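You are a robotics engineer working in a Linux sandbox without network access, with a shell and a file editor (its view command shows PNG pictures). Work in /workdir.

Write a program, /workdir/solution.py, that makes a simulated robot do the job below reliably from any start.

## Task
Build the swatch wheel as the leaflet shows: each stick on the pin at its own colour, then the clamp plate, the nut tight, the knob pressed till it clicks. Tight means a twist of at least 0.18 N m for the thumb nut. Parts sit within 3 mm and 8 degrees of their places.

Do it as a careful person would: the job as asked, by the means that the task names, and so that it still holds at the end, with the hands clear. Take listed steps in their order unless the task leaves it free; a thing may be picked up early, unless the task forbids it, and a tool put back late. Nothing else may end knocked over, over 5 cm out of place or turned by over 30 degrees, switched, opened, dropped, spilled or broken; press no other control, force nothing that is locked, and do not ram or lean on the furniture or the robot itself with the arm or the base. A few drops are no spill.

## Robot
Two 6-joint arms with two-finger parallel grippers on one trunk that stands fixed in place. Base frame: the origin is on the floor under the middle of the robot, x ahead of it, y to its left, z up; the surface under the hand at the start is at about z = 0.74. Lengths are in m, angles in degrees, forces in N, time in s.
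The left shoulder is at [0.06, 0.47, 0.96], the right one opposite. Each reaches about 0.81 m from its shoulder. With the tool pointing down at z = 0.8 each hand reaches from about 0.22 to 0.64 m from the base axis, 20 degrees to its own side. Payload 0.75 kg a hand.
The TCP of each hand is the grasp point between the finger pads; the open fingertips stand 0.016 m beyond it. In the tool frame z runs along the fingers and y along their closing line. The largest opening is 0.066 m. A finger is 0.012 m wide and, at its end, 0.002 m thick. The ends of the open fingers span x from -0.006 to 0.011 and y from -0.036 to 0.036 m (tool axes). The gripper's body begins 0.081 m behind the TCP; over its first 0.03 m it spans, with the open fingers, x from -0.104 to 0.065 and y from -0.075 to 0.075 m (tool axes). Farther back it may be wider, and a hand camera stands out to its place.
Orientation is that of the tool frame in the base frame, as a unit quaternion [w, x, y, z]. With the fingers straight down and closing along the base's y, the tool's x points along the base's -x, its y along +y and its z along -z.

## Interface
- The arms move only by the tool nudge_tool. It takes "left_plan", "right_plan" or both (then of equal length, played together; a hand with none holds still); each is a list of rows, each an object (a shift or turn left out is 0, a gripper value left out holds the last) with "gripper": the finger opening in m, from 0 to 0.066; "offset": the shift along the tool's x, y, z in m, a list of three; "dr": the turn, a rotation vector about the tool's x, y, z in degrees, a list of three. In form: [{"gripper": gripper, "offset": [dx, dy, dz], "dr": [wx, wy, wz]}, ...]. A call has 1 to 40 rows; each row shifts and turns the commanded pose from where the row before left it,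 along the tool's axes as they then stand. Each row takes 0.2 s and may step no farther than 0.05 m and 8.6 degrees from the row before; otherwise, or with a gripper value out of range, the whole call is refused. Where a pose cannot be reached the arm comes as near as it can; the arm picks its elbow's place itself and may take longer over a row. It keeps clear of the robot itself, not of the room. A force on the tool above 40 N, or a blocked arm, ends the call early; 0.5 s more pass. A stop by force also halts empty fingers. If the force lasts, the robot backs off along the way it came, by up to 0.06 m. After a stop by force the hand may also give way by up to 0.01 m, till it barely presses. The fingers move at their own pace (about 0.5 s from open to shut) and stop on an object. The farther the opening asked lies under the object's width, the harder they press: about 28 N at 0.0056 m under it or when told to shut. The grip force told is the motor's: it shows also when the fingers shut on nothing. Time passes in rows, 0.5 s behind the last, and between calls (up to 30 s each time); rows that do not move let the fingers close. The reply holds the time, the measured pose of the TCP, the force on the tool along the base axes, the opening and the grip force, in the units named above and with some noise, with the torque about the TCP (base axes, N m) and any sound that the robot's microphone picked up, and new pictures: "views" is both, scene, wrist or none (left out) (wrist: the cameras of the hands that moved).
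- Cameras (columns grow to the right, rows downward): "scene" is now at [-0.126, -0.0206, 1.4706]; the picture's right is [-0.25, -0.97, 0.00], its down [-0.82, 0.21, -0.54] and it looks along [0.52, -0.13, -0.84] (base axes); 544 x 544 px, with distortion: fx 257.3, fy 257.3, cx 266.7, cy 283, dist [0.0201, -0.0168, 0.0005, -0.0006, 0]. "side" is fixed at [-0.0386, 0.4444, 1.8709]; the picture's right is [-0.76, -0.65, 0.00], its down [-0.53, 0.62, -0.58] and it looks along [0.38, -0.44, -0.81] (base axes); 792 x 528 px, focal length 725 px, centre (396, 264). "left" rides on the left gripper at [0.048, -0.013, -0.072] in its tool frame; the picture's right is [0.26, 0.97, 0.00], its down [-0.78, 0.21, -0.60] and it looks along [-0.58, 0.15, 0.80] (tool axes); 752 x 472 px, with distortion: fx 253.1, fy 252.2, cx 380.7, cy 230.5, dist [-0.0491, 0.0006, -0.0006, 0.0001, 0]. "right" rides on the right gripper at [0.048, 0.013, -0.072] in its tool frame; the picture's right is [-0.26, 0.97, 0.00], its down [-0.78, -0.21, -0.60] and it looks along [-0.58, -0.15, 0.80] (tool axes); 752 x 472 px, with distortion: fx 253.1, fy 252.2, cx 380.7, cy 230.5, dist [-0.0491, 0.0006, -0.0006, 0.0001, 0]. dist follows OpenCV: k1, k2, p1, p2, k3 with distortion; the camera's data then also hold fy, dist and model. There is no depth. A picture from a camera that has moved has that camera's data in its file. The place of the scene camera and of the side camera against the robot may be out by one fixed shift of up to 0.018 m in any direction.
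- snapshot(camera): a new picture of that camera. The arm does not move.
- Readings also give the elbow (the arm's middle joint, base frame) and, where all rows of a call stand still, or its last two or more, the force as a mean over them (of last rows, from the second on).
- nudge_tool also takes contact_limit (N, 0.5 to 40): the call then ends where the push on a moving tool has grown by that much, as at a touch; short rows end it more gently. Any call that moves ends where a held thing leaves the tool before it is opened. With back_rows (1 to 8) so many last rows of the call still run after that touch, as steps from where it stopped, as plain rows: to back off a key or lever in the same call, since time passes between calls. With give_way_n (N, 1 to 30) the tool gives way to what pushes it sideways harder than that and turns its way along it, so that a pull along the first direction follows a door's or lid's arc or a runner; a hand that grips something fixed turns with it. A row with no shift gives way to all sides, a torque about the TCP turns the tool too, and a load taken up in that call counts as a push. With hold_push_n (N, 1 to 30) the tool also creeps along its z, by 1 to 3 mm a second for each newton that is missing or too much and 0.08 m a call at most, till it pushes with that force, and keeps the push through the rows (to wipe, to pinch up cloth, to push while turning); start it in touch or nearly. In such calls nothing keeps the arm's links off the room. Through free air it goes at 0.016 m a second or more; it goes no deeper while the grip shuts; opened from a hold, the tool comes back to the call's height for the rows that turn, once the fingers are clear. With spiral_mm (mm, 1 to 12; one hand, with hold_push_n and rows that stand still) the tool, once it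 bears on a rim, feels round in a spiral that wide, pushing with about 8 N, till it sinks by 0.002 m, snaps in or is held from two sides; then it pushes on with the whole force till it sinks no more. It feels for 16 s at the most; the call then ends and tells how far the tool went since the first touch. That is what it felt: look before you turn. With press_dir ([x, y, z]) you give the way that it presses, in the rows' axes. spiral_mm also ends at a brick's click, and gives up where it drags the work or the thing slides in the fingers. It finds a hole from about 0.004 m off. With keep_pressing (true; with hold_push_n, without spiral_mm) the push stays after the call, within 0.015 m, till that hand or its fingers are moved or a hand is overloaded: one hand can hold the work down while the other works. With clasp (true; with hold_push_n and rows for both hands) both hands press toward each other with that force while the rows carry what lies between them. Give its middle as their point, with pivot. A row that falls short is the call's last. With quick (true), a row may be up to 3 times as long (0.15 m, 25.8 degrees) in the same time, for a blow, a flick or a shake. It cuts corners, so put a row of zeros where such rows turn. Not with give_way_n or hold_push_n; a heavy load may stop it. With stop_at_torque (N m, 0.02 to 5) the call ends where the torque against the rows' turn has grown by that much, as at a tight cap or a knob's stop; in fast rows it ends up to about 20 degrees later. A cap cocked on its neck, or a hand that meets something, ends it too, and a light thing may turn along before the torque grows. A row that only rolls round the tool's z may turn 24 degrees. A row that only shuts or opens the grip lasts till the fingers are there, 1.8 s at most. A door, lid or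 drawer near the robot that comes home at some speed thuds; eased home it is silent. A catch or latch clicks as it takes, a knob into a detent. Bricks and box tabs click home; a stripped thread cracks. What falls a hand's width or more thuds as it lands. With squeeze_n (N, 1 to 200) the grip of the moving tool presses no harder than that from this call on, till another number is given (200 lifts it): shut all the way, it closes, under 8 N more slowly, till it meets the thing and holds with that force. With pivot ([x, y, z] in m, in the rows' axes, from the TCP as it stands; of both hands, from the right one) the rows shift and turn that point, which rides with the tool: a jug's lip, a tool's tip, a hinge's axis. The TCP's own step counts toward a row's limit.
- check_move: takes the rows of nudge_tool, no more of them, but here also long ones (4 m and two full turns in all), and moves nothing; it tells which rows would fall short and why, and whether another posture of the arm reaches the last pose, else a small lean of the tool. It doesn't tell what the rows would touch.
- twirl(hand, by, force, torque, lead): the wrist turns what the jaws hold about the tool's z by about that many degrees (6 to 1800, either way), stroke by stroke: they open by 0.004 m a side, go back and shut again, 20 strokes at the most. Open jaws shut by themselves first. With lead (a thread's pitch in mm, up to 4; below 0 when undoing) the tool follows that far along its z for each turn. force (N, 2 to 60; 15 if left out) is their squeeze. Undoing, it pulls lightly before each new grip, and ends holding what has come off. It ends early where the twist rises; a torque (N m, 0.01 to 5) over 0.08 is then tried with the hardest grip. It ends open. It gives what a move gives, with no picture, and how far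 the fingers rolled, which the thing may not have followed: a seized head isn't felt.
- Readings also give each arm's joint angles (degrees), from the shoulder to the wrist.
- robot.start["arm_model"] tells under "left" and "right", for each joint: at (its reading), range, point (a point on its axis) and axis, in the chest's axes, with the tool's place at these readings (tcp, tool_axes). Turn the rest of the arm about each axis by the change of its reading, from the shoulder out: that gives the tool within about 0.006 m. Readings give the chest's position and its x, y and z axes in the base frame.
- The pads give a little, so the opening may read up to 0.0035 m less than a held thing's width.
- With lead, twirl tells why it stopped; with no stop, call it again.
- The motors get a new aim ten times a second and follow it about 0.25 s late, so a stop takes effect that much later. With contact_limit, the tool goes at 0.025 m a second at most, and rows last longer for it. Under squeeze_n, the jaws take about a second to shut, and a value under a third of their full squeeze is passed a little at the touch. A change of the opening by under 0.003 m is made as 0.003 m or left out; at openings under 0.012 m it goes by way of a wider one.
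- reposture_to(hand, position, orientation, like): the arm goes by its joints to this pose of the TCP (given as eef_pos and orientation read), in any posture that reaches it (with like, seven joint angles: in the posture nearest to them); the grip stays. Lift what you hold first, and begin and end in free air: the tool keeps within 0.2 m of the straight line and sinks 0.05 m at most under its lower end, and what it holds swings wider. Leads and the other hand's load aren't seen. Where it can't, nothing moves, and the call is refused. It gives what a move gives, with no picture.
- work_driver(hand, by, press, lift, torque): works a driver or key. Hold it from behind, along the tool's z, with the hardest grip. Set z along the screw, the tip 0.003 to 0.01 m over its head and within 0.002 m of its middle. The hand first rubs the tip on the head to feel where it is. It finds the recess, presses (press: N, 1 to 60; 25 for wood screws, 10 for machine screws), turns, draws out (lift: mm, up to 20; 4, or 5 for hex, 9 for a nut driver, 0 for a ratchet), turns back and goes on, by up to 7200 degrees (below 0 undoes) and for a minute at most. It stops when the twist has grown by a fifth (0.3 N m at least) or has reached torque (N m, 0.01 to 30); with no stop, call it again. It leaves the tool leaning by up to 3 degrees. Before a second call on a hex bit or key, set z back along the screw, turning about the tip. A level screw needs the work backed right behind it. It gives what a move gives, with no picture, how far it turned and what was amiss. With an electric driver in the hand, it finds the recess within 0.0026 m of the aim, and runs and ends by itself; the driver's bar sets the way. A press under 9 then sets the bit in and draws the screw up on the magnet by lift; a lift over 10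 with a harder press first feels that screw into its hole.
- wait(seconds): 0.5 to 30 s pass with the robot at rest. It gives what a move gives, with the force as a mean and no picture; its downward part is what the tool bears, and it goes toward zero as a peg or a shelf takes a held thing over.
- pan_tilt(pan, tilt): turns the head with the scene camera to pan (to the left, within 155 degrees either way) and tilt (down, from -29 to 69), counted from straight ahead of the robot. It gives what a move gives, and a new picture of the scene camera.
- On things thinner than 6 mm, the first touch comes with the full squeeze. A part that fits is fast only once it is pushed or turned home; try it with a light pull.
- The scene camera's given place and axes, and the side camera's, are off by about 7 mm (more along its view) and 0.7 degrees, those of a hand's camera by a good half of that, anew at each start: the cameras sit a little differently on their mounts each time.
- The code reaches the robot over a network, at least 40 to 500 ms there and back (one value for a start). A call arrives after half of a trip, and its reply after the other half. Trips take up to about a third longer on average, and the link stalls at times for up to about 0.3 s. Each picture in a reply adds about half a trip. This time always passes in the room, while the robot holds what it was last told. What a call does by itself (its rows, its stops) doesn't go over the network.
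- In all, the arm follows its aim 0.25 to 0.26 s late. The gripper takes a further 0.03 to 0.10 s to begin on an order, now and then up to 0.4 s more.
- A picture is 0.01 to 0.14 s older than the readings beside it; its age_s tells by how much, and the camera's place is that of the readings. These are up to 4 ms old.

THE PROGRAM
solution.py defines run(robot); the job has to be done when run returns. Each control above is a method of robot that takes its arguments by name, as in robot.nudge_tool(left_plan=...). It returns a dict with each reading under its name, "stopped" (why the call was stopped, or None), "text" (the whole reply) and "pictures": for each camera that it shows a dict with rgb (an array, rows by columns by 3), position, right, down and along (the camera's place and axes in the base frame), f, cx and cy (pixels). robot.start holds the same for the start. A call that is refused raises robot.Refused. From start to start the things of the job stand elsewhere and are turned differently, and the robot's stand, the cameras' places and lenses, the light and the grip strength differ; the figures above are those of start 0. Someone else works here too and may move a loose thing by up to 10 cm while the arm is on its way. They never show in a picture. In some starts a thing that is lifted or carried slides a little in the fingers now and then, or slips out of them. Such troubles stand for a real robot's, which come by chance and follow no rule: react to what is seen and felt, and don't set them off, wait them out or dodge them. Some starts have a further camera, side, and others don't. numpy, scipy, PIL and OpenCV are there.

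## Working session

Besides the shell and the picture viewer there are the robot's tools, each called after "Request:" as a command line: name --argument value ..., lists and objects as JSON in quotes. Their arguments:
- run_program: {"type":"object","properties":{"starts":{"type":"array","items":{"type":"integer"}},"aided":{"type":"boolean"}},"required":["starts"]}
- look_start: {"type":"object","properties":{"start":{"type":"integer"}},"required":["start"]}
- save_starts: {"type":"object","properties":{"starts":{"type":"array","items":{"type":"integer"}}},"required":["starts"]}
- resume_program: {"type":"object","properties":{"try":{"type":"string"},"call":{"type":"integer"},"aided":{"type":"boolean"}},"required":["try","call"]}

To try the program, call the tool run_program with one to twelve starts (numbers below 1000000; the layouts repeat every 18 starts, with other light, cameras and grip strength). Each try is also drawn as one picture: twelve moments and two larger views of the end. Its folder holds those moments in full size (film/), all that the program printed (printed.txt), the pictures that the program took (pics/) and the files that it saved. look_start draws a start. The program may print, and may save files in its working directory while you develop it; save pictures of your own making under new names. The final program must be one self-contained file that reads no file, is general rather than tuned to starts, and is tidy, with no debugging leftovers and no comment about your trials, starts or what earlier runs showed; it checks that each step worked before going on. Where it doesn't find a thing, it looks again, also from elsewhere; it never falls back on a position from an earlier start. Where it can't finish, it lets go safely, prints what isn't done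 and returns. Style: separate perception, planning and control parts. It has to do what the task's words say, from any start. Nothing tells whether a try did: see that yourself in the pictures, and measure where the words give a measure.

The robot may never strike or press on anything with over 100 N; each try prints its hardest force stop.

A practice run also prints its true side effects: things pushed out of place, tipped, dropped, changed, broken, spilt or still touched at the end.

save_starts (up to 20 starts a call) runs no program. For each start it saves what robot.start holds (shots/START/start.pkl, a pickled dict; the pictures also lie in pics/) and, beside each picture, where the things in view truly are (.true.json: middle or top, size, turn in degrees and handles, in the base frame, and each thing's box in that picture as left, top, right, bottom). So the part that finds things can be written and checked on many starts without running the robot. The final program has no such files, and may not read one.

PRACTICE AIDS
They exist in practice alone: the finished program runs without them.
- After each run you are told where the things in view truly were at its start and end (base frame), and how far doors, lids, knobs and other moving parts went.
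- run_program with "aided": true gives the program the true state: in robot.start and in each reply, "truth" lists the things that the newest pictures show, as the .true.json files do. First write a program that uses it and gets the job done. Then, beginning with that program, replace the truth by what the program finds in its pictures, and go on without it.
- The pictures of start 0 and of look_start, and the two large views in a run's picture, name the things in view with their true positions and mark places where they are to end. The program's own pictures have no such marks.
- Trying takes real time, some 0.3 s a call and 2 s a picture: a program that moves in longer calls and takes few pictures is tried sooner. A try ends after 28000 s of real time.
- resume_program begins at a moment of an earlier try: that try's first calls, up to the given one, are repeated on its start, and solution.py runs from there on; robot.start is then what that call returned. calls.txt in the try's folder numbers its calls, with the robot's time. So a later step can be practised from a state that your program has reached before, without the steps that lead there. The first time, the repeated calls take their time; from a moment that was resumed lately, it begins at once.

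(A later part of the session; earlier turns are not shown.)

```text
truly, at the end (base frame, m): swatch wheel base middle [0.305, -0.007, 0.784], turned 156.0 degrees; swatch stick middle [0.277, -0.071, 0.786], turned -114.0 degrees; swatch stick middle [0.245, -0.042, 0.786], turned -149.0 degrees; swatch stick middle [0.235, -0.001, 0.786], turned 174.0 degrees; swatch stick middle [0.253, 0.039, 0.786], turned 138.0 degrees; swatch stick middle [0.289, 0.06, 0.786], turned 102.0 degrees; swatch stick middle [0.332, 0.056, 0.786], turned 66.0 degrees; swatch stick middle [0.364, 0.028, 0.786], turned 30.0 degrees; swatch stick middle [0.373, -0.014, 0.786], turned -5.0 degrees; swatch stick middle [0.356, -0.053, 0.786], turned -42.0 degrees; swatch stick middle [0.319, -0.075, 0.786], turned -77.0 degrees; clamp plate middle [0.304, -0.007, 0.797], turned 49.0 degrees; thumb nut middle [0.305, -0.007, 0.812], turned 6.0 degrees; gem knob middle [0.305, -0.007, 0.833], turned 50.0 degrees; right swatch board middle [0.555, -0.269, 0.748], turned -89.0 degrees; left swatch board middle [0.546, 0.261, 0.748], turned -87.0 degrees
 3.7] g 0.0 25 tw 0.05
  [616 869] r 2 [306.9   1.9 863.3] e [ 0.1 -0.4  0.4  0.3 -0.5  0.1] q [63 40 67 -1 71  0] F [2.2, 4.6, 5.2] g 0.0 26 tw 0.05
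  [617 870] r 2 [307.2   2.7 863.3] e [ 0.1 -0.   0.5  0.3 -0.5  0.1] q [63 40 67 -1 71  0] F [5.6, 9.0, 15.6] g 0.0 26 tw 0.01
  [618 871] r 2 [307.3   2.4 862.3] e [ 0.2  0.2  0.6  0.3 -0.7  0.2] q [63 40 68 -1 71  0] F [3.9, 6.9, 17.4] g 0.0 26 tw 0.05 heard: snap
  [619 872] r 2 [307.2   2.2 862.3] e [ 0.  -1.4 -0.4  0.  -0.  -0. ] q [63 40 68 -1 70  0] F [0.9, 0.7, -2.3] g 0.0 26 tw -0.00
  [620 874] r 4 [306.7   2.2 883.6] e [ 0.  -2.8 -1.  -0.   0.6 -0. ] q [63 39 66 -1 74  0] F [-1.2, -2.0, -6.7] g 0.0 26 tw -0.01
  [621 875] r 1 [307.1   1.5 884.8] e [ 0.  -2.8 -0.9  0.2  0.3  0.1] q [63 39 66 -1 74  0] F [-1.8, -2.5, -6.0] g 65.8 0 tw -0.03
# recover
  [622 876] r 1 [307.1   1.5 884.8] e [ 0.  -2.8 -0.9  0.2  0.3  0.1] q [63 39 66 -1 74  0] F [-1.2, -2.7, -6.0] g 65.8 0 tw -0.02
  [623 878] r repost [ 351.9 -458.3  900.6] e None q [  3  -5 129  -1  54   3] F [9.9, 1.0, -0.6] g 65.8 0 tw 0.00
The swatch wheel is built.
cpu 50

start 121: the program ran to its end; ended at 830 s after 604 calls; force stops 0; side effects: none; picture: runs/034_start121/film.png
truly, at the start (base frame, m): swatch wheel base middle [0.577, -0.063, 0.784], turned -27.0 degrees; swatch stick middle [0.495, -0.31, 0.759], turned -180.0 degrees; swatch stick middle [0.496, 0.245, 0.759], turned -180.0 degrees; swatch stick middle [0.495, -0.24, 0.759], turned -180.0 degrees; swatch stick middle [0.496, 0.175, 0.759], turned -180.0 degrees; swatch stick middle [0.495, -0.38, 0.759], turned -180.0 degrees; swatch stick middle [0.496, 0.28, 0.759], turned -180.0 degrees; swatch stick middle [0.495, -0.275, 0.759], turned -180.0 degrees; swatch stick middle [0.496, 0.14, 0.759], turned -180.0 degrees; swatch stick middle [0.495, -0.345, 0.759], turned -180.0 degrees; swatch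 stick middle [0.496, 0.21, 0.759], turned -180.0 degrees; clamp plate middle [0.616, 0.164, 0.756], turned -31.0 degrees; thumb nut middle [0.588, -0.294, 0.752], turned -175.0 degrees; gem knob middle [0.57, -0.38, 0.758], turned 77.0 degrees; left swatch board middle [0.545, 0.21, 0.748], turned -90.0 degrees; right swatch board middle [0.545, -0.31, 0.748], turned -90.0 degrees
truly, at the end (base frame, m): swatch wheel base middle [0.297, -0.011, 0.784], turned -56.0 degrees; swatch stick middle [0.354, 0.028, 0.786], turned 34.0 degrees; swatch stick middle [0.366, -0.013, 0.786], turned -1.0 degrees; swatch stick middle [0.352, -0.053, 0.786], turned -38.0 degrees; swatch stick middle [0.316, -0.078, 0.786], turned -74.0 degrees; swatch stick middle [0.273, -0.076, 0.786], turned -110.0 degrees; swatch stick middle [0.239, -0.05, 0.786], turned -146.0 degrees; swatch stick middle [0.227, -0.008, 0.786], turned 178.0 degrees; swatch stick middle [0.242, 0.032, 0.786], turned 142.0 degrees; swatch stick middle [0.278, 0.056, 0.786], turned 105.0 degrees; swatch stick middle [0.32, 0.054, 0.786], turned 70.0 degrees; clamp plate middle [0.296, -0.011, 0.797], turned -72.0 degrees; thumb nut middle [0.297, -0.011, 0.812], turned -171.0 degrees; gem knob middle [0.297, -0.011, 0.833], turned 127.0 degrees; right swatch board middle [0.545, -0.31, 0.748], turned -90.0 degrees; left swatch board middle [0.545, 0.21, 0.748], turned -90.0 degrees
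8, 7.4] g 0.0 23 tw 0.07
  [597 821] r 2 [301.4  -6.9 863.1] e [ 0.1  0.1  0.3  0.1 -0.5  0.1] q [62 39 69  0 73  0] F [4.6, 8.2, 15.8] g 0.0 24 tw -0.00
  [598 822] r 2 [301.4  -7.  863.1] e [ 0.1  0.6  0.3  0.1 -0.5  0.2] q [62 39 69  0 72  0] F [3.9, 7.0, 18.2] g 0.0 22 tw 0.02
  [599 823] r 2 [301.4  -7.2 862.2] e [ 0.1  0.8  0.5  0.  -0.8  0.2] q [62 39 70  0 72  0] F [3.4, 2.4, 20.1] g 0.0 23 tw -0.02 heard: snap
  [600 824] r 2 [301.4  -7.2 862.2] e [-0.  -1.5 -0.3  0.1 -0.  -0.1] q [62 39 70  0 72  0] F [-0.1, -0.5, -0.1] g 0.0 23 tw 0.00
  [601 826] r 4 [301.5  -6.8 884.7] e [ 0.  -3.1 -0.3 -0.  -0.1  0.1] q [62 38 67  0 76  0] F [-0.4, -2.5, -6.6] g 0.0 24 tw 0.03
  [602 827] r 1 [302.1  -6.2 888.9] e [-0.  -2.6 -0.4  0.1  0.1  0. ] q [62 37 67  0 76  0] F [0.7, 1.1, -4.6] g 66.0 0 tw 0.00
# recover
  [603 828] r 1 [302.1  -6.2 888.9] e [-0.  -2.6 -0.4  0.1  0.1  0. ] q [62 37 67  0 76  0] F [0.2, 0.7, -4.4] g 66.0 0 tw -0.02
  [604 830] r repost [ 352.5 -460.5  901.1] e None q [  1  -4 127   0  57   2] F [9.6, 0.7, -0.6] g 66.0 0 tw 0.01
The swatch wheel is built.
cpu 51

start 122: the program ran to its end; ended at 887 s after 629 calls; force stops 0; side effects: none; picture: runs/034_start122/film.png
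truly, at the start (base frame, m): swatch wheel base middle [0.582, 0.059, 0.784], turned -25.0 degrees; swatch stick middle [0.495, -0.16, 0.759], turned -180.0 degrees; swatch stick middle [0.509, 0.403, 0.759], turned -173.0 degrees; swatch stick middle [0.495, -0.09, 0.759], turned -180.0 degrees; swatch stick middle [0.518, 0.333, 0.759], turned -173.0 degrees; swatch stick middle [0.495, -0.23, 0.759], turned -180.0 degrees; swatch stick middle [0.505, 0.438, 0.759], turned -173.0 degrees; swatch stick middle [0.495, -0.125, 0.759], turned -180.0 degrees; swatch stick middle [0.522, 0.299, 0.759], turned -173.0 degrees; swatch stick middle [0.495, -0.195, 0.759], turned -180.0 degrees; swatch stick middle [0.513, 0.368, 0.759], turned -173.0 degrees; clamp plate middle [0.627, 0.385, 0.756], turned -27.0 degrees; thumb nut middle [0.573, -0.105, 0.752], turned -14.0 degrees; gem knob middle [0.627, -0.295, 0.752], turned 3.0 degrees; right swatch board middle [0.545, -0.16, 0.748], turned -90.0 degrees; left swatch board middle [0.562, 0.374, 0.748], turned -83.0 degrees
truly, at the end (base frame, m): swatch wheel base middle [0.307, 0.0, 0.784], turned -33.0 degrees; swatch stick middle [0.345, 0.059, 0.786], turned 57.0 degrees; swatch stick middle [0.372, 0.025, 0.786], turned 22.0 degrees; swatch stick middle [0.374, -0.017, 0.786], turned -15.0 degrees; swatch stick middle [0.352, -0.054, 0.786], turned -50.0 degrees; swatch stick middle [0.312, -0.069, 0.786], turned -87.0 degrees; swatch stick middle [0.27, -0.059, 0.786], turned -122.0 degrees; swatch stick middle [0.243, -0.025, 0.786], turned -158.0 degrees; swatch stick middle [0.24, 0.017, 0.786], turned 166.0 degrees; swatch stick middle [0.263, 0.054, 0.786], turned 130.0 degrees; swatch stick middle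 [0.303, 0.069, 0.786], turned 94.0 degrees; clamp plate middle [0.307, -0.001, 0.797], turned -86.0 degrees; thumb nut middle [0.307, 0.0, 0.812], turned -34.0 degrees; gem knob middle [0.307, 0.0, 0.833], turned 48.0 degrees; left swatch board middle [0.562, 0.374, 0.748], turned -83.0 degrees; right swatch board middle [0.545, -0.16, 0.748], turned -90.0 degrees
26 tw -0.01
  [622 879] r 2 [307.9  -1.5 847. ] e [ 0.2  0.2  0.3  0.1 -0.6 -0.1] q [60 37 77  6 61 -1] F [2.1, 3.5, 16.9] g 22.4 26 tw 0.02 heard: snap
  [623 880] r 2 [307.9  -1.6 847.2] e [ 0.  -1.5 -0.2  0.  -0.2 -0.2] q [60 37 76  6 61  0] F [1.3, 2.6, 2.8] g 22.4 26 tw 0.01
  [624 881] r 1 [308.2  -1.8 847.1] e [ 0.  -1.5 -0.3  0.1 -0.1 -0.2] q [60 37 76  6 61  0] F [2.7, 4.0, -0.9] g 32.6 0 tw 0.03
  [625 883] r 5 [308.   -2.7 879.5] e [ 0.  -2.9 -0.6 -0.1 -0.1  0.1] q [60 35 74  6 66  0] F [0.0, -2.1, -6.0] g 32.6 0 tw 0.02
  [626 884] r 1 [308.7  -2.8 880.5] e [ 0.  -2.9 -0.5  0.1 -0.2  0.2] q [60 34 74  5 66  0] F [2.2, 2.6, -4.8] g 65.6 0 tw -0.03
  [627] picture
    find_wheel True -> [309.    0.7 785.4] tilt(0.0 0.1) yaw 55.7 s0.93 n184
    height_on_post gem knob -> 0.03904159267245488
# recover
  [628 885] r 1 [308.7  -2.8 880.6] e [ 0.  -2.9 -0.5  0.1 -0.2  0.2] q [60 34 74  5 66  0] F [3.2, 2.2, -4.0] g 65.6 0 tw -0.01
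  [629 887] r repost [ 352.4 -459.5  900.4] e None q [ -3  -5 128   7  55  -4] F [9.2, 0.1, -0.3] g 65.6 0 tw 0.01
The swatch wheel is built.
cpu 57

start 123: the program ran to its end; ended at 905 s after 640 calls; force stops 0; side effects: none; picture: runs/034_start123/film.png
truly, at the start (base frame, m): swatch wheel base middle [0.581, -0.009, 0.784], turned -24.0 degrees; swatch stick middle [0.499, -0.272, 0.759], turned 178.0 degrees; swatch stick middle [0.496, 0.295, 0.759], turned 180.0 degrees; swatch stick middle [0.501, -0.202, 0.759], turned 178.0 degrees; swatch stick middle [0.496, 0.225, 0.759], turned 180.0 degrees; swatch stick middle [0.497, -0.342, 0.759], turned 178.0 degrees; swatch stick middle [0.496, 0.33, 0.759], turned 180.0 degrees; swatch stick middle [0.5, -0.237, 0.759], turned 178.0 degrees; swatch stick middle [0.496, 0.19, 0.759], turned 180.0 degrees; swatch stick middle [0.498, -0.307, 0.759], turned 178.0 degrees; swatch stick middle [0.496, 0.26, 0.759], turned 180.0 degrees; clamp plate middle [0.621, 0.22, 0.756], turned 117.0 degrees; thumb nut middle [0.597, -0.24, 0.752], turned -110.0 degrees; gem knob middle [0.578, -0.444, 0.752], turned 170.0 degrees; right swatch board middle [0.548, -0.274, 0.748], turned -92.0 degrees; left swatch board middle [0.545, 0.26, 0.748], turned -90.0 degrees
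truly, at the end (base frame, m): swatch wheel base middle [0.308, -0.002, 0.784], turned -66.0 degrees; swatch stick middle [0.37, 0.027, 0.786], turned 24.0 degrees; swatch stick middle [0.375, -0.016, 0.786], turned -11.0 degrees; swatch stick middle [0.354, -0.053, 0.786], turned -48.0 degrees; swatch stick middle [0.315, -0.071, 0.786], turned -83.0 degrees; swatch stick middle [0.273, -0.062, 0.786], turned -120.0 degrees; swatch stick middle [0.244, -0.03, 0.786], turned -156.0 degrees; swatch stick middle [0.239, 0.013, 0.786], turned 168.0 degrees; swatch stick middle [0.26, 0.05, 0.786], turned 133.0 degrees; swatch stick middle [0.3, 0.068, 0.786], turned 96.0 degrees; swatch stick middle [0.341, 0.059, 0.786], turned 60.0 degrees; clamp plate middle [0.307, -0.001, 0.797], turned 73.0 degrees; thumb nut middle [0.308, -0.002, 0.812], turned -110.0 degrees; gem knob middle [0.308, -0.002, 0.833], turned -134.0 degrees; right swatch board middle [0.548, -0.274, 0.748], turned -92.0 degrees; left swatch board middle [0.545, 0.26, 0.748], turned -90.0 degrees
1.4, 4.1] g 0.0 25 tw 0.03
  [633 897] r 3 [314.6  -0.7 864.3] e [-0.  -0.4 -0.2  0.4 -0.1  0.1] q [63 44 60 -4 78  0] F [-2.9, -5.0, 2.1] g 0.0 26 tw 0.01
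  [634 898] r 2 [315.1   0.1 863.5] e [ 0.  -0.2  0.   0.3 -0.3  0. ] q [63 44 61 -4 78  0] F [2.0, 2.6, 10.1] g 0.0 25 tw 0.04
  [635 899] r 2 [314.9   0.1 862.4] e [ 0.   0.1  0.2  0.3 -0.5  0. ] q [63 44 61 -4 78  0] F [3.6, 5.7, 14.0] g 0.0 25 tw -0.02 heard: snap
  [636 900] r 2 [314.9   0.2 862.2] e [ 0.  -1.4 -0.5  0.   0.1 -0.1] q [63 44 61 -4 78  0] F [1.2, 0.4, 3.3] g 0.0 26 tw 0.00
  [637 901] r 4 [315.1   0.6 883.8] e [ 0.  -3.3 -0.  -0.  -0.3 -0.2] q [63 43 58 -4 82  0] F [-0.4, 0.0, -5.9] g 0.0 26 tw -0.02
  [638 902] r 1 [315.1   0.6 884.3] e [-0.  -3.2 -0.2  0.1 -0.2  0. ] q [63 43 58 -4 82  0] F [1.0, 2.1, -4.8] g 66.0 0 tw -0.00
# recover
  [639 903] r 1 [315.    0.7 884.4] e [-0.  -3.2 -0.1  0.1 -0.2 -0. ] q [63 43 58 -4 82  0] F [1.0, 2.2, -5.2] g 66.0 0 tw 0.00
  [640 905] r repost [ 353.  -459.3  901.7] e None q [  5  -2 125  -5  58   5] F [9.2, 1.1, -0.3] g 66.0 0 tw -0.01
The swatch wheel is built.
cpu 53

start 124: the program ran to its end; ended at 1103 s after 748 calls; force stops 0; side effects: none; picture: runs/034_start124/film.png
truly, at the start (base frame, m): swatch wheel base middle [0.565, 0.011, 0.784], turned 22.0 degrees; swatch stick middle [0.502, -0.264, 0.759], turned -173.0 degrees; swatch stick middle [0.496, 0.295, 0.759], turned 180.0 degrees; swatch stick middle [0.493, -0.194, 0.759], turned -173.0 degrees; swatch stick middle [0.496, 0.225, 0.759], turned 180.0 degrees; swatch stick middle [0.51, -0.333, 0.759], turned -173.0 degrees; swatch stick middle [0.496, 0.33, 0.759], turned 180.0 degrees; swatch stick middle [0.498, -0.229, 0.759], turned -173.0 degrees; swatch stick middle [0.496, 0.19, 0.759], turned 180.0 degrees; swatch stick middle [0.506, -0.298, 0.759], turned -173.0 degrees; swatch stick middle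 [0.496, 0.26, 0.759], turned 180.0 degrees; clamp plate middle [0.628, 0.283, 0.756], turned 107.0 degrees; thumb nut middle [0.601, -0.211, 0.752], turned -83.0 degrees; gem knob middle [0.614, -0.332, 0.758], turned -166.0 degrees; right swatch board middle [0.551, -0.258, 0.748], turned -83.0 degrees; left swatch board middle [0.545, 0.26, 0.748], turned -90.0 degrees
truly, at the end (base frame, m): swatch wheel base middle [0.313, -0.003, 0.784], turned 36.0 degrees; swatch stick middle [0.272, 0.052, 0.786], turned 126.0 degrees; swatch stick middle [0.312, 0.066, 0.786], turned 91.0 degrees; swatch stick middle [0.353, 0.053, 0.786], turned 54.0 degrees; swatch stick middle [0.379, 0.018, 0.786], turned 19.0 degrees; swatch stick middle [0.379, -0.024, 0.786], turned -18.0 degrees; swatch stick middle [0.355, -0.059, 0.786], turned -53.0 degrees; swatch stick middle [0.313, -0.072, 0.786], turned -90.0 degrees; swatch stick middle [0.273, -0.06, 0.786], turned -126.0 degrees; swatch stick middle [0.247, -0.025, 0.786], turned -161.0 degrees; swatch stick middle [0.247, 0.017, 0.786], turned 163.0 degrees; clamp plate middle [0.312, -0.004, 0.797], turned 61.0 degrees; thumb nut middle [0.313, -0.003, 0.812], turned -83.0 degrees; gem knob middle [0.313, -0.003, 0.833], turned -121.0 degrees; left swatch board middle [0.545, 0.26, 0.748], turned -90.0 degrees; right swatch board middle [0.551, -0.258, 0.748], turned -83.0 degrees
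g 0.0 26 tw 0.03
  [741 1093] r 2 [316.    1.7 863.3] e [ 0.   0.   0.6  0.2 -0.9  0.3] q [61 43 62  1 76 -1] F [3.0, 4.0, 16.1] g 0.0 26 tw 0.02
  [742 1094] r 2 [315.6   2.6 862.8] e [-0.1  0.4  0.7  0.2 -0.9  0.2] q [61 42 63  1 76 -1] F [3.2, 6.5, 17.4] g 0.0 26 tw 0.06
  [743 1096] r 2 [315.3   2.8 862.3] e [-0.1  0.7  0.9  0.1 -1.   0.2] q [61 42 63  2 75 -1] F [1.1, 2.5, 20.2] g 0.0 26 tw 0.02 heard: snap
  [744 1097] r 2 [315.4   2.5 862.3] e [ 0.  -1.6 -0.2  0.  -0.3  0. ] q [61 42 63  1 75 -1] F [-2.7, -5.8, 1.2] g 0.0 26 tw -0.03
  [745 1098] r 4 [315.1   2.4 884.5] e [ 0.  -3.  -0.6 -0.   0.   0.3] q [61 41 61  2 79 -1] F [-0.1, -0.8, -6.1] g 0.0 26 tw 0.03
  [746 1100] r 1 [315.9   4.  889. ] e [-0.  -2.5 -0.5  0.   0.3  0.3] q [61 41 60  1 79 -1] F [9.3, 15.1, -0.5] g 65.8 0 tw 0.01
# recover
  [747 1100] r 1 [315.9   4.  889. ] e [-0.  -2.5 -0.5  0.   0.3  0.3] q [61 41 60  1 79 -1] F [8.9, 14.4, -0.2] g 65.8 0 tw -0.01
  [748 1103] r repost [ 351.5 -458.8  900.6] e None q [  0  -4 126   2  58  -1] F [8.2, 0.5, -0.7] g 65.8 0 tw 0.01
The swatch wheel is built.
cpu 59

start 125: the program ran to its end; ended at 872 s after 626 calls; force stops 0; side effects: none; picture: runs/034_start125/film.png
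truly, at the start (base frame, m): swatch wheel base middle [0.576, 0.032, 0.784], turned 153.0 degrees; swatch stick middle [0.495, -0.261, 0.759], turned -178.0 degrees; swatch stick middle [0.491, 0.322, 0.759], turned -172.0 degrees; swatch stick middle [0.493, -0.191, 0.759], turned -178.0 degrees; swatch stick middle [0.501, 0.253, 0.759], turned -172.0 degrees; swatch stick middle [0.498, -0.331, 0.759], turned -178.0 degrees; swatch stick middle [0.486, 0.357, 0.759], turned -172.0 degrees; swatch stick middle [0.494, -0.226, 0.759], turned -178.0 degrees; swatch stick middle [0.505, 0.218, 0.759], turned -172.0 degrees; swatch stick middle [0.497, -0.296, 0.759], turned -178.0 degrees; swatch stick middle [0.496, 0.287, 0.759], turned -172.0 degrees; clamp plate middle [0.616, 0.31, 0.756], turned 82.0 degrees; thumb nut middle [0.619, -0.232, 0.752], turned -10.0 degrees; gem knob middle [0.539, -0.438, 0.752], turned 14.0 degrees; right swatch board middle [0.545, -0.259, 0.748], turned -88.0 degrees; left swatch board middle [0.545, 0.294, 0.748], turned -82.0 degrees
truly, at the end (base frame, m): swatch wheel base middle [0.313, 0.001, 0.784], turned 133.0 degrees; swatch stick middle [0.263, -0.046, 0.786], turned -137.0 degrees; swatch stick middle [0.244, -0.008, 0.786], turned -173.0 degrees; swatch stick middle [0.252, 0.034, 0.786], turned 151.0 degrees; swatch stick middle [0.283, 0.064, 0.786], turned 116.0 degrees; swatch stick middle [0.326, 0.07, 0.786], turned 79.0 degrees; swatch stick middle [0.364, 0.049, 0.786], turned 43.0 degrees; swatch stick middle [0.382, 0.01, 0.786], turned 7.0 degrees; swatch stick middle [0.374, -0.032, 0.786], turned -28.0 degrees; swatch stick middle [0.343, -0.062, 0.786], turned -65.0 degrees; swatch stick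 middle [0.3, -0.067, 0.786], turned -101.0 degrees; clamp plate middle [0.313, 0.001, 0.797], turned 24.0 degrees; thumb nut middle [0.313, 0.001, 0.812], turned -5.0 degrees; gem knob middle [0.313, 0.001, 0.833], turned 70.0 degrees; left swatch board middle [0.545, 0.294, 0.748], turned -82.0 degrees; right swatch board middle [0.545, -0.259, 0.748], turned -88.0 degrees
9, 3.0] g 0.0 22 tw 0.06
  [619 863] r 3 [313.5   3.4 865.2] e [ 0.2 -0.2 -0.3  0.1  0.1  0.3] q [61 42 63  2 73  0] F [0.8, 1.8, 4.0] g 0.0 22 tw 0.00
  [620 864] r 2 [313.5   3.9 864. ] e [ 0.2 -0.3  0.1  0.  -0.2  0.2] q [61 42 63  2 73  0] F [1.8, 2.2, 5.0] g 0.0 22 tw 0.04
  [621 865] r 2 [313.5   4.  862.5] e [ 0.2 -0.1  0.2  0.1 -0.4  0.2] q [61 42 63  2 73  0] F [3.2, 5.9, 12.3] g 0.0 22 tw 0.02 heard: snap
  [622 866] r 2 [313.8   4.1 864.2] e [ 0.  -1.2 -0.4 -0.1  0.   0.2] q [61 42 63  2 73  0] F [-6.0, -11.3, -1.9] g 0.0 22 tw -0.00
  [623 867] r 4 [313.5   3.9 886.4] e [ 0.  -2.7 -1.1 -0.1  0.6  0.3] q [61 41 61  2 76  0] F [-0.1, -1.5, -5.0] g 0.0 22 tw -0.01
  [624 869] r 1 [313.9   4.4 887.5] e [ 0.1 -2.7 -0.8 -0.2  0.4  0.3] q [61 41 61  2 76  0] F [0.4, 0.3, -4.7] g 65.8 0 tw -0.03
# recover
  [625 869] r 1 [313.9   4.5 887.5] e [ 0.1 -2.7 -0.8 -0.2  0.4  0.3] q [61 41 61  2 76  0] F [0.8, 0.3, -5.0] g 65.8 0 tw 0.00
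  [626 872] r repost [ 352.7 -459.3  901. ] e None q [  1  -5 128   2  54   1] F [7.8, -0.1, -0.7] g 65.8 0 tw 0.06
The swatch wheel is built.
cpu 55

start 127: the program ran to its end; ended at 1200 s after 901 calls; force stops 0; side effects: none; picture: runs/034_start127/film.png
truly, at the start (base frame, m): swatch wheel base middle [0.586, 0.042, 0.784], turned 93.0 degrees; swatch stick middle [0.501, -0.264, 0.759], turned -176.0 degrees; swatch stick middle [0.497, 0.298, 0.759], turned -176.0 degrees; swatch stick middle [0.497, -0.194, 0.759], turned -176.0 degrees; swatch stick middle [0.502, 0.228, 0.759], turned -176.0 degrees; swatch stick middle [0.505, -0.333, 0.759], turned -176.0 degrees; swatch stick middle [0.495, 0.333, 0.759], turned -176.0 degrees; swatch stick middle [0.499, -0.229, 0.759], turned -176.0 degrees; swatch stick middle [0.505, 0.194, 0.759], turned -176.0 degrees; swatch stick middle [0.503, -0.298, 0.759], turned -176.0 degrees; swatch stick middle [0.5, 0.263, 0.759], turned -176.0 degrees; clamp plate middle [0.627, 0.237, 0.756], turned -85.0 degrees; thumb nut middle [0.623, -0.181, 0.752], turned 0.0 degrees; gem knob middle [0.59, -0.322, 0.758], turned 81.0 degrees; right swatch board middle [0.55, -0.26, 0.748], turned -86.0 degrees; left swatch board middle [0.549, 0.267, 0.748], turned -86.0 degrees
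truly, at the end (base frame, m): swatch wheel base middle [0.308, -0.001, 0.784], turned 81.0 degrees; swatch stick middle [0.24, 0.01, 0.786], turned 172.0 degrees; swatch stick middle [0.258, 0.047, 0.786], turned 135.0 degrees; swatch stick middle [0.296, 0.067, 0.786], turned 100.0 degrees; swatch stick middle [0.339, 0.06, 0.786], turned 63.0 degrees; swatch stick middle [0.369, 0.031, 0.786], turned 28.0 degrees; swatch stick middle [0.376, -0.011, 0.786], turned -8.0 degrees; swatch stick middle [0.357, -0.049, 0.786], turned -45.0 degrees; swatch stick middle [0.319, -0.069, 0.786], turned -80.0 degrees; swatch stick middle [0.277, -0.063, 0.786], turned -117.0 degrees; swatch stick middle [0.246, -0.033, 0.786], turned -153.0 degrees; clamp plate middle [0.308, -0.001, 0.797], turned -131.0 degrees; thumb nut middle [0.308, -0.001, 0.812], turned -6.0 degrees; gem knob middle [0.308, -0.001, 0.833], turned 128.0 degrees; left swatch board middle [0.549, 0.267, 0.748], turned -86.0 degrees; right swatch board middle [0.55, -0.26, 0.748], turned -86.0 degrees
3] g 0.0 21 tw -0.00
  [894 1192] r 2 [306.1   2.5 863.5] e [ 0.2  0.1  0.6 -0.1 -0.7  0.1] q [61 41 66  4 72 -3] F [4.3, 5.9, 16.8] g 0.0 21 tw 0.05
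  [895 1193] r 2 [306.2   2.6 863.5] e [ 0.2  0.4  0.8 -0.1 -0.9  0.2] q [61 41 66  4 71 -3] F [3.5, 6.3, 17.9] g 0.0 22 tw 0.03
  [896 1194] r 2 [306.    2.4 862.9] e [ 0.2  0.8  0.9  0.  -1.   0. ] q [61 40 67  4 71 -3] F [4.1, 4.6, 20.4] g 0.0 21 tw 0.01 heard: snap
  [897 1195] r 2 [306.3   1.9 863.1] e [ 0.  -1.4 -0.5  0.1  0.1 -0. ] q [61 40 67  4 71 -3] F [-3.3, -6.5, -1.7] g 0.0 21 tw 0.02
  [898 1196] r 4 [306.1   1.1 886.3] e [-0.  -2.7 -0.9 -0.   0.2  0.1] q [61 39 65  3 74 -2] F [0.0, -0.2, -5.8] g 0.0 21 tw 0.01
  [899 1198] r 1 [306.4   1.  886.8] e [-0.  -2.7 -0.7  0.1  0.   0.1] q [61 39 65  3 74 -2] F [1.5, 1.9, -5.2] g 65.8 0 tw 0.03
# recover
  [900 1198] r 1 [306.4   1.2 887.1] e [-0.  -2.7 -0.6  0.1 -0.   0. ] q [61 39 65  3 75 -2] F [1.6, 1.8, -4.8] g 65.8 0 tw 0.02
  [901 1200] r repost [ 351.8 -459.7  900.4] e None q [  0  -5 128   4  55  -3] F [9.1, 1.4, -0.7] g 65.8 0 tw 0.05
The swatch wheel is built.
cpu 71

start 128: the program ran to its end; ended at 1201 s after 763 calls; force stops 0; side effects: none; picture: runs/034_start128/film.png
truly, at the start (base frame, m): swatch wheel base middle [0.567, 0.048, 0.784], turned -90.0 degrees; swatch stick middle [0.521, -0.208, 0.759], turned 176.0 degrees; swatch stick middle [0.513, 0.371, 0.759], turned -168.0 degrees; swatch stick middle [0.526, -0.138, 0.759], turned 176.0 degrees; swatch stick middle [0.527, 0.303, 0.759], turned -168.0 degrees; swatch stick middle [0.517, -0.278, 0.759], turned 176.0 degrees; swatch stick middle [0.506, 0.405, 0.759], turned -168.0 degrees; swatch stick middle [0.523, -0.173, 0.759], turned 176.0 degrees; swatch stick middle [0.535, 0.268, 0.759], turned -168.0 degrees; swatch stick middle [0.519, -0.243, 0.759], turned 176.0 degrees; swatch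 stick middle [0.52, 0.337, 0.759], turned -168.0 degrees; clamp plate middle [0.619, 0.384, 0.756], turned 109.0 degrees; thumb nut middle [0.622, -0.131, 0.752], turned -138.0 degrees; gem knob middle [0.598, -0.282, 0.758], turned -59.0 degrees; left swatch board middle [0.569, 0.347, 0.748], turned -78.0 degrees; right swatch board middle [0.571, -0.211, 0.748], turned -94.0 degrees
truly, at the end (base frame, m): swatch wheel base middle [0.302, -0.004, 0.784], turned -93.0 degrees; swatch stick middle [0.371, -0.007, 0.786], turned -3.0 degrees; swatch stick middle [0.357, -0.048, 0.786], turned -38.0 degrees; swatch stick middle [0.321, -0.07, 0.786], turned -76.0 degrees; swatch stick middle [0.278, -0.069, 0.786], turned -110.0 degrees; swatch stick middle [0.245, -0.041, 0.786], turned -147.0 degrees; swatch stick middle [0.233, -0.001, 0.786], turned 177.0 degrees; swatch stick middle [0.248, 0.039, 0.786], turned 142.0 degrees; swatch stick middle [0.283, 0.063, 0.786], turned 106.0 degrees; swatch stick middle [0.327, 0.062, 0.786], turned 69.0 degrees; swatch stick middle [0.36, 0.034, 0.786], turned 33.0 degrees; clamp plate middle [0.303, -0.005, 0.797], turned 52.0 degrees; thumb nut middle [0.302, -0.004, 0.812], turned -138.0 degrees; gem knob middle [0.302, -0.004, 0.833], turned -17.0 degrees; left swatch board middle [0.569, 0.347, 0.748], turned -78.0 degrees; right swatch board middle [0.571, -0.211, 0.748], turned -94.0 degrees
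 19 tw 0.03
  [756 1191] r 2 [303.2   4.1 863.2] e [ 0.1  0.2  0.2  0.2 -0.4 -0.1] q [64 41 65 -3 72  0] F [2.1, 3.5, 11.8] g 0.0 20 tw 0.07
  [757 1192] r 2 [302.9   4.6 862.9] e [ 0.1  0.6  0.2  0.1 -0.5  0. ] q [64 41 66 -3 72  0] F [2.4, 8.5, 17.4] g 0.0 20 tw 0.01
  [758 1194] r 2 [302.1   4.6 862.5] e [-0.1  1.   0.1  0.1 -0.4 -0.2] q [64 41 66 -3 71  1] F [2.3, 6.8, 20.8] g 0.0 19 tw -0.01 heard: snap
  [759 1195] r 2 [302.6   3.4 862.5] e [ 0.1 -1.4 -0.3 -0.  -0.3  0.1] q [64 41 66 -3 71  0] F [-3.8, -9.6, -3.6] g 0.0 20 tw -0.01
  [760 1196] r 4 [301.3   3.  886.8] e [-0.  -2.4 -1.2  0.1  0.5 -0.2] q [64 39 65 -3 75  0] F [-0.6, -1.8, -5.7] g 0.0 20 tw -0.02
  [761 1198] r 1 [301.8   3.8 887.9] e [-0.  -2.5 -0.7  0.1  0.2 -0.2] q [64 39 64 -3 75  0] F [0.2, -2.6, -5.6] g 65.6 0 tw -0.00
# recover
  [762 1199] r 1 [301.8   3.8 887.9] e [-0.  -2.5 -0.7  0.1  0.2 -0.2] q [64 39 64 -3 75  0] F [-1.3, -2.7, -5.7] g 65.6 0 tw 0.06
  [763 1201] r repost [ 352.4 -459.8  900.6] e None q [  4  -4 128  -3  55   4] F [10.5, 1.8, -1.0] g 65.6 0 tw 0.04
The swatch wheel is built.
cpu 62

start 129: the program ran to its end; ended at 1185 s after 748 calls; force stops 0; side effects: none; picture: runs/034_start129/film.png
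truly, at the start (base frame, m): swatch wheel base middle [0.575, -0.034, 0.784], turned -161.0 degrees; swatch stick middle [0.495, -0.26, 0.759], turned 180.0 degrees; swatch stick middle [0.496, 0.295, 0.759], turned 180.0 degrees; swatch stick middle [0.495, -0.19, 0.759], turned 180.0 degrees; swatch stick middle [0.496, 0.225, 0.759], turned 180.0 degrees; swatch stick middle [0.495, -0.33, 0.759], turned 180.0 degrees; swatch stick middle [0.496, 0.33, 0.759], turned 180.0 degrees; swatch stick middle [0.495, -0.225, 0.759], turned 180.0 degrees; swatch stick middle [0.496, 0.19, 0.759], turned 180.0 degrees; swatch stick middle [0.495, -0.295, 0.759], turned 180.0 degrees; swatch stick middle [0.496, 0.26, 0.759], turned 180.0 degrees; clamp plate middle [0.627, 0.213, 0.756], turned 150.0 degrees; thumb nut middle [0.625, -0.202, 0.752], turned 57.0 degrees; gem knob middle [0.534, -0.435, 0.752], turned -95.0 degrees; right swatch board middle [0.545, -0.26, 0.748], turned -90.0 degrees; left swatch board middle [0.545, 0.26, 0.748], turned -90.0 degrees
truly, at the end (base frame, m): swatch wheel base middle [0.307, -0.004, 0.784], turned -151.0 degrees; swatch stick middle [0.341, -0.064, 0.786], turned -61.0 degrees; swatch stick middle [0.299, -0.073, 0.786], turned -97.0 degrees; swatch stick middle [0.26, -0.055, 0.786], turned -133.0 degrees; swatch stick middle [0.239, -0.018, 0.786], turned -168.0 degrees; swatch stick middle [0.244, 0.026, 0.786], turned 155.0 degrees; swatch stick middle [0.273, 0.056, 0.786], turned 119.0 degrees; swatch stick middle [0.315, 0.066, 0.786], turned 83.0 degrees; swatch stick middle [0.354, 0.047, 0.786], turned 47.0 degrees; swatch stick middle [0.375, 0.01, 0.786], turned 11.0 degrees; swatch stick middle [0.37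, -0.033, 0.786], turned -24.0 degrees; clamp plate middle [0.307, -0.004, 0.797], turned 102.0 degrees; thumb nut middle [0.307, -0.004, 0.812], turned 56.0 degrees; gem knob middle [0.307, -0.004, 0.833], turned -43.0 degrees; left swatch board middle [0.545, 0.26, 0.748], turned -90.0 degrees; right swatch board middle [0.545, -0.26, 0.748], turned -90.0 degrees
 4.1] g 0.0 22 tw 0.02
  [741 1175] r 2 [312.1   0.2 864.3] e [ 0.2 -0.3 -0.   0.1 -0.   0.1] q [59 41 64  7 76 -3] F [2.3, 2.0, 4.7] g 0.0 21 tw 0.05
  [742 1176] r 2 [312.5   0.6 864. ] e [ 0.1 -0.   0.2  0.2 -0.3  0. ] q [59 41 64  7 76 -3] F [3.0, 5.6, 13.6] g 0.0 21 tw 0.02
  [743 1178] r 2 [312.4   0.1 863.1] e [ 0.2  0.4  0.   0.2 -0.3 -0.1] q [59 41 65  7 75 -3] F [4.3, 5.9, 17.6] g 0.0 21 tw 0.02 heard: snap
  [744 1179] r 2 [312.4  -0.  863.2] e [ 0.1 -1.4 -0.4 -0.2 -0.   0.1] q [59 41 65  7 75 -3] F [2.9, 4.5, 4.4] g 0.0 21 tw -0.03
  [745 1180] r 4 [312.7  -0.1 886.3] e [ 0.1 -3.1 -0.3 -0.2 -0.3  0.2] q [59 40 62  7 79 -3] F [0.5, 0.6, -4.8] g 0.0 21 tw 0.05
  [746 1182] r 1 [313.2   0.4 889.4] e [ 0.1 -2.7 -0.3 -0.  -0.1  0.2] q [59 40 62  6 79 -2] F [3.6, 6.7, -3.6] g 65.8 0 tw -0.04
# recover
  [747 1183] r 1 [313.2   0.4 889.4] e [ 0.1 -2.7 -0.3 -0.  -0.1  0.2] q [59 40 62  6 79 -2] F [3.5, 6.1, -2.9] g 65.8 0 tw -0.01
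  [748 1185] r repost [ 351.9 -459.5  901. ] e None q [ -3  -4 127   7  58  -6] F [8.3, -0.5, 0.0] g 65.8 0 tw 0.00
The swatch wheel is built.
cpu 62
```

```bash
cd /workdir; mv src_033 src_034; grep -h "Trying again\|Stopping\|Not done" -H runs/034_*/printed.txt | cut -c1-140; python3 dev/y5.py 034; python3 dev/y4.py 034 | head -24
```

```text
runs/034_start123/printed.txt:Trying again: stopped in row 14 (right hand): the held thing left the tool; the commanded pose is now the meas
runs/034_start124/printed.txt:Trying again: the blue stick does not go on
runs/034_start129/printed.txt:Trying again: the gem knob is not where it was
runs/034_start96/printed.txt:Trying again: a place is out of reach
stick [(1, 84), (2, 25), (3, 2), (4, 3), (6, 2), (7, 2), (10, 1), (12, 1), (13, 1)]
  last z [-8.5 -7.6 -6.7 -6.3 -5.5 -4.9 -4.3  3.8]
  missed z 92 [-4.8 -4.3 -3.5 -1.8  0.4  2.9  3.8] tip per miss 1.0
     034_start121 black [0.1] [0.6] (0.6 -0.9 -0.0) (0.5 -0.6 -0.5) (-0.4 -0.8 0.0) (0.6 -0.2 -5.9)
     034_start122 teal [-1.6] [-9.4] (-0.1 0.1 -0.6) (0.1 0.7 -3.8) (0.2 0.5 -3.8) (0.8 1.2 -3.9) (-0.2 0.1 -3.2) (1.9 -1.9 2.1) (0.7 1.3 -4.4)
     034_start124 orange [1.3] [1.3] (0.2 -1.2 -2.2) (-1.3 -0.1 -3.7) (-1.2 -0.0 -3.8) (-0.5 0.6 -7.8)
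     034_start124 blue [-7.9] [-22.9] (-0.2 0.0 1.6) (-0.9 -0.3 0.9) (-0.3 -1.9 2.2) (-1.4 -0.1 -3.2) (-0.9 -1.2 2.7) (-2.1 0.7 2.7) (-2.1 1.1 2.8) (-3.0 0.1 3.1) (-2.6 1.1 -2.7) (-0.1 -2.1 3.7) (-0.4 -1.6 3.8) (-2.7 0.9 -2.8) (-0.1 -2.2 3.8)
     034_start127 green [-1.7] [-8.7] (-0.2 -0.0 -3.8) (0.6 -0.9 -4.0) (-0.1 0.3 -4.3) (0.4 -0.2 -4.1) (0.4 0.3 -1.7) (0.4 -0.9 -4.4) (0.1 0.1 -3.4) (0.6 -1.1 -4.8) (0.5 -0.9 -4.7) (-0.1 -0.9 -4.7) (1.6 -2.9 2.3) (0.4 -1.2 -4.5)
     034_start127 teal [-0.0] [-0.5] (-0.4 -0.4 0.4) (-0.3 -1.2 0.2) (-0.1 0.6 -0.5) (0.9 1.3 -0.9) (-1.4 0.1 0.6) (0.4 0.3 -6.4)
     034_start127 black [-2.0] [-9.3] (-0.2 -0.5 2.1) (-0.3 0.0 -3.6) (-0.4 -0.0 -3.6) (0.6 0.3 -3.8) (-0.5 0.1 -4.3) (-0.4 -0.0 -3.5) (-0.6 0.4 -4.4) (1.1 -1.2 1.2) (1.2 0.7 1.7) (-0.2 0.6 -5.5)
     034_start128 black [0.4] [-1.6] (0.4 -0.2 -0.7) (-1.2 -1.4 0.8) (-1.6 -0.8 0.7) (0.3 0.1 -6.0)
     034_start129 red [-7.7] [-22.7] (-0.4 1.4 -2.2) (-0.3 0.9 -0.1) (0.0 1.7 -2.7) (1.5 0.1 3.1) (-1.2 2.0 -3.7) (1.5 -0.2 3.0) (-0.8 2.3 -4.1)
     034_start97 green [-1.5] [-3.3] (0.3 -0.2 -3.3) (0.3 0.6 -3.5) (0.0 0.2 -3.5) (0.0 0.6 -3.9) (-0.5 0.4 1.6) (0.2 -1.0 -4.6)
clamp [(1, 9), (2, 2), (7, 1)]
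  last z [-8.5 -8.  -6.7 -6.6 -6.2 -5.8 -5.8 -5.7]
  missed z 8 [-1.2 -1.2 -1.1 -0.9 -0.6 -0.3 -0.3] tip per miss 0.1
     034_start127 clamp [-8.6] [-9.1] (-0.1 -0.9 -0.7) (-0.1 -0.2 -1.2) (-0.1 -0.6 -0.7) (0.9 -0.1 -1.1) (-0.1 -0.2 -1.1) (1.4 -2.5 -0.3) (0.1 -0.1 -7.5)
thumb [(1, 3), (2, 3), (3, 1), (4, 1), (5, 3), (8, 1)]
  last z [-7.7 -7.4 -7.  -6.4 -6.  -5.5 -5.5 -5.4]
  missed z 27 [-0.8 -0.6  0.2  0.5  0.7  1.2  1.4] tip per miss 0.6
     034_start120 thumb [-10.6] [-9.1] (0.9 0.4 1.4) (-0.8 0.2 0.2) (-0.0 -0.0 -0.3) (0.3 1.3 0.4) (-0.7 0.4 -7.1)
     034_start127 thumb [-12.4] [-15.0] (1.6 1.1 1.0) (-0.7 -0.3 0.7) (-0.3 -0.2 0.5) (-0.4 0.3 0.6) (-1.0 -0.5 -5.5)
     034_start128 thumb [-21.0] [-28.5] (-1.0 0.6 1.2) (-0.4 0.1 -0.8) (2.4 3.7 0.1) (1.8 2.8 0.2) (-0.9 -0.4 -7.2)
     034_start129 thumb [-12.7] [-16.5] (1.0 0.4 1.2) (0.2 -0.8 0.5) (-1.0 -0.2 0.9) (0.5 2.5 0.6) (-1.7 1.4 0.6) (0.1 0.0 -0.5) (-0.6 2.0 0.3) (-0.9 -0.4 -5.4)
     034_start90 thumb [-1.5] [-1.9] (-0.1 -0.1 -0.2) (0.2 0.4 -0.6) (1.6 1.3 -0.5) (-0.3 0.3 -6.8)
gem [(1, 9), (2, 2), (6, 1)]
  last z [-7.2 -7.  -6.6 -6.2 -5.7 -5.6 -5.2 -4.6]
  missed z 7 [-1.  -0.9 -0.7 -0.6 -0.3 -0.2 -0.2] tip per miss 0.1
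     034_start128 gem [-0.5] [-0.7] (-0.3 1.3 -0.6) (-1.2 1.0 -0.2) (0.1 0.7 -0.8) (0.7 2.2 -0.3) (-2.2 -0.3 -0.3) (-0.1 -0.1 -7.2)
121 zg [ 8.6  8.6  9.7 11.  11.8 12.5 13.8 14.3 14.4]
x [23.7 25.3 26.  27.2 27.7 28.4 29.2 30.1 31.3]
8 3 gap 9.7 9.9 9.9 tries 1.67 first ok 0.33 zc-fz 11.2
9 7 gap 9.8 9.9 9.9 tries 1.71 first ok 0.43 zc-fz 12.1
10 18 gap 9.7 9.850000000000001 10.0 tries 1.83 first ok 0.78 zc-fz 12.7
11 43 gap 9.7 9.8 9.9 tries 1.58 first ok 0.72 zc-fz 13.0
12 32 gap 9.7 9.9 10.0 tries 2.19 first ok 0.69 zc-fz 13.5
13 14 gap 9.7 9.9 10.0 tries 1.43 first ok 0.71 zc-fz 13.7
14 4 gap 9.9 10.0 10.0 tries 1.25 first ok 0.75 zc-fz 12.8
pitch -9 2 zg 12.5 tries 1.00 first ok 1.00
pitch -6 4 zg 10.6 tries 4.50 first ok 0.25
pitch -3 13 zg 11.6 tries 1.46 first ok 0.62
pitch 0 85 zg 11.8 tries 1.76 first ok 0.73
pitch 3 14 zg 11.8 tries 1.43 first ok 0.64
pitch 9 1 zg 11.7 tries 1.00 first ok 1.00
pitch 12 1 zg 13.5 tries 2.00 first ok 0.00
pitch 24 1 zg 14.4 tries 1.00 first ok 1.00
```

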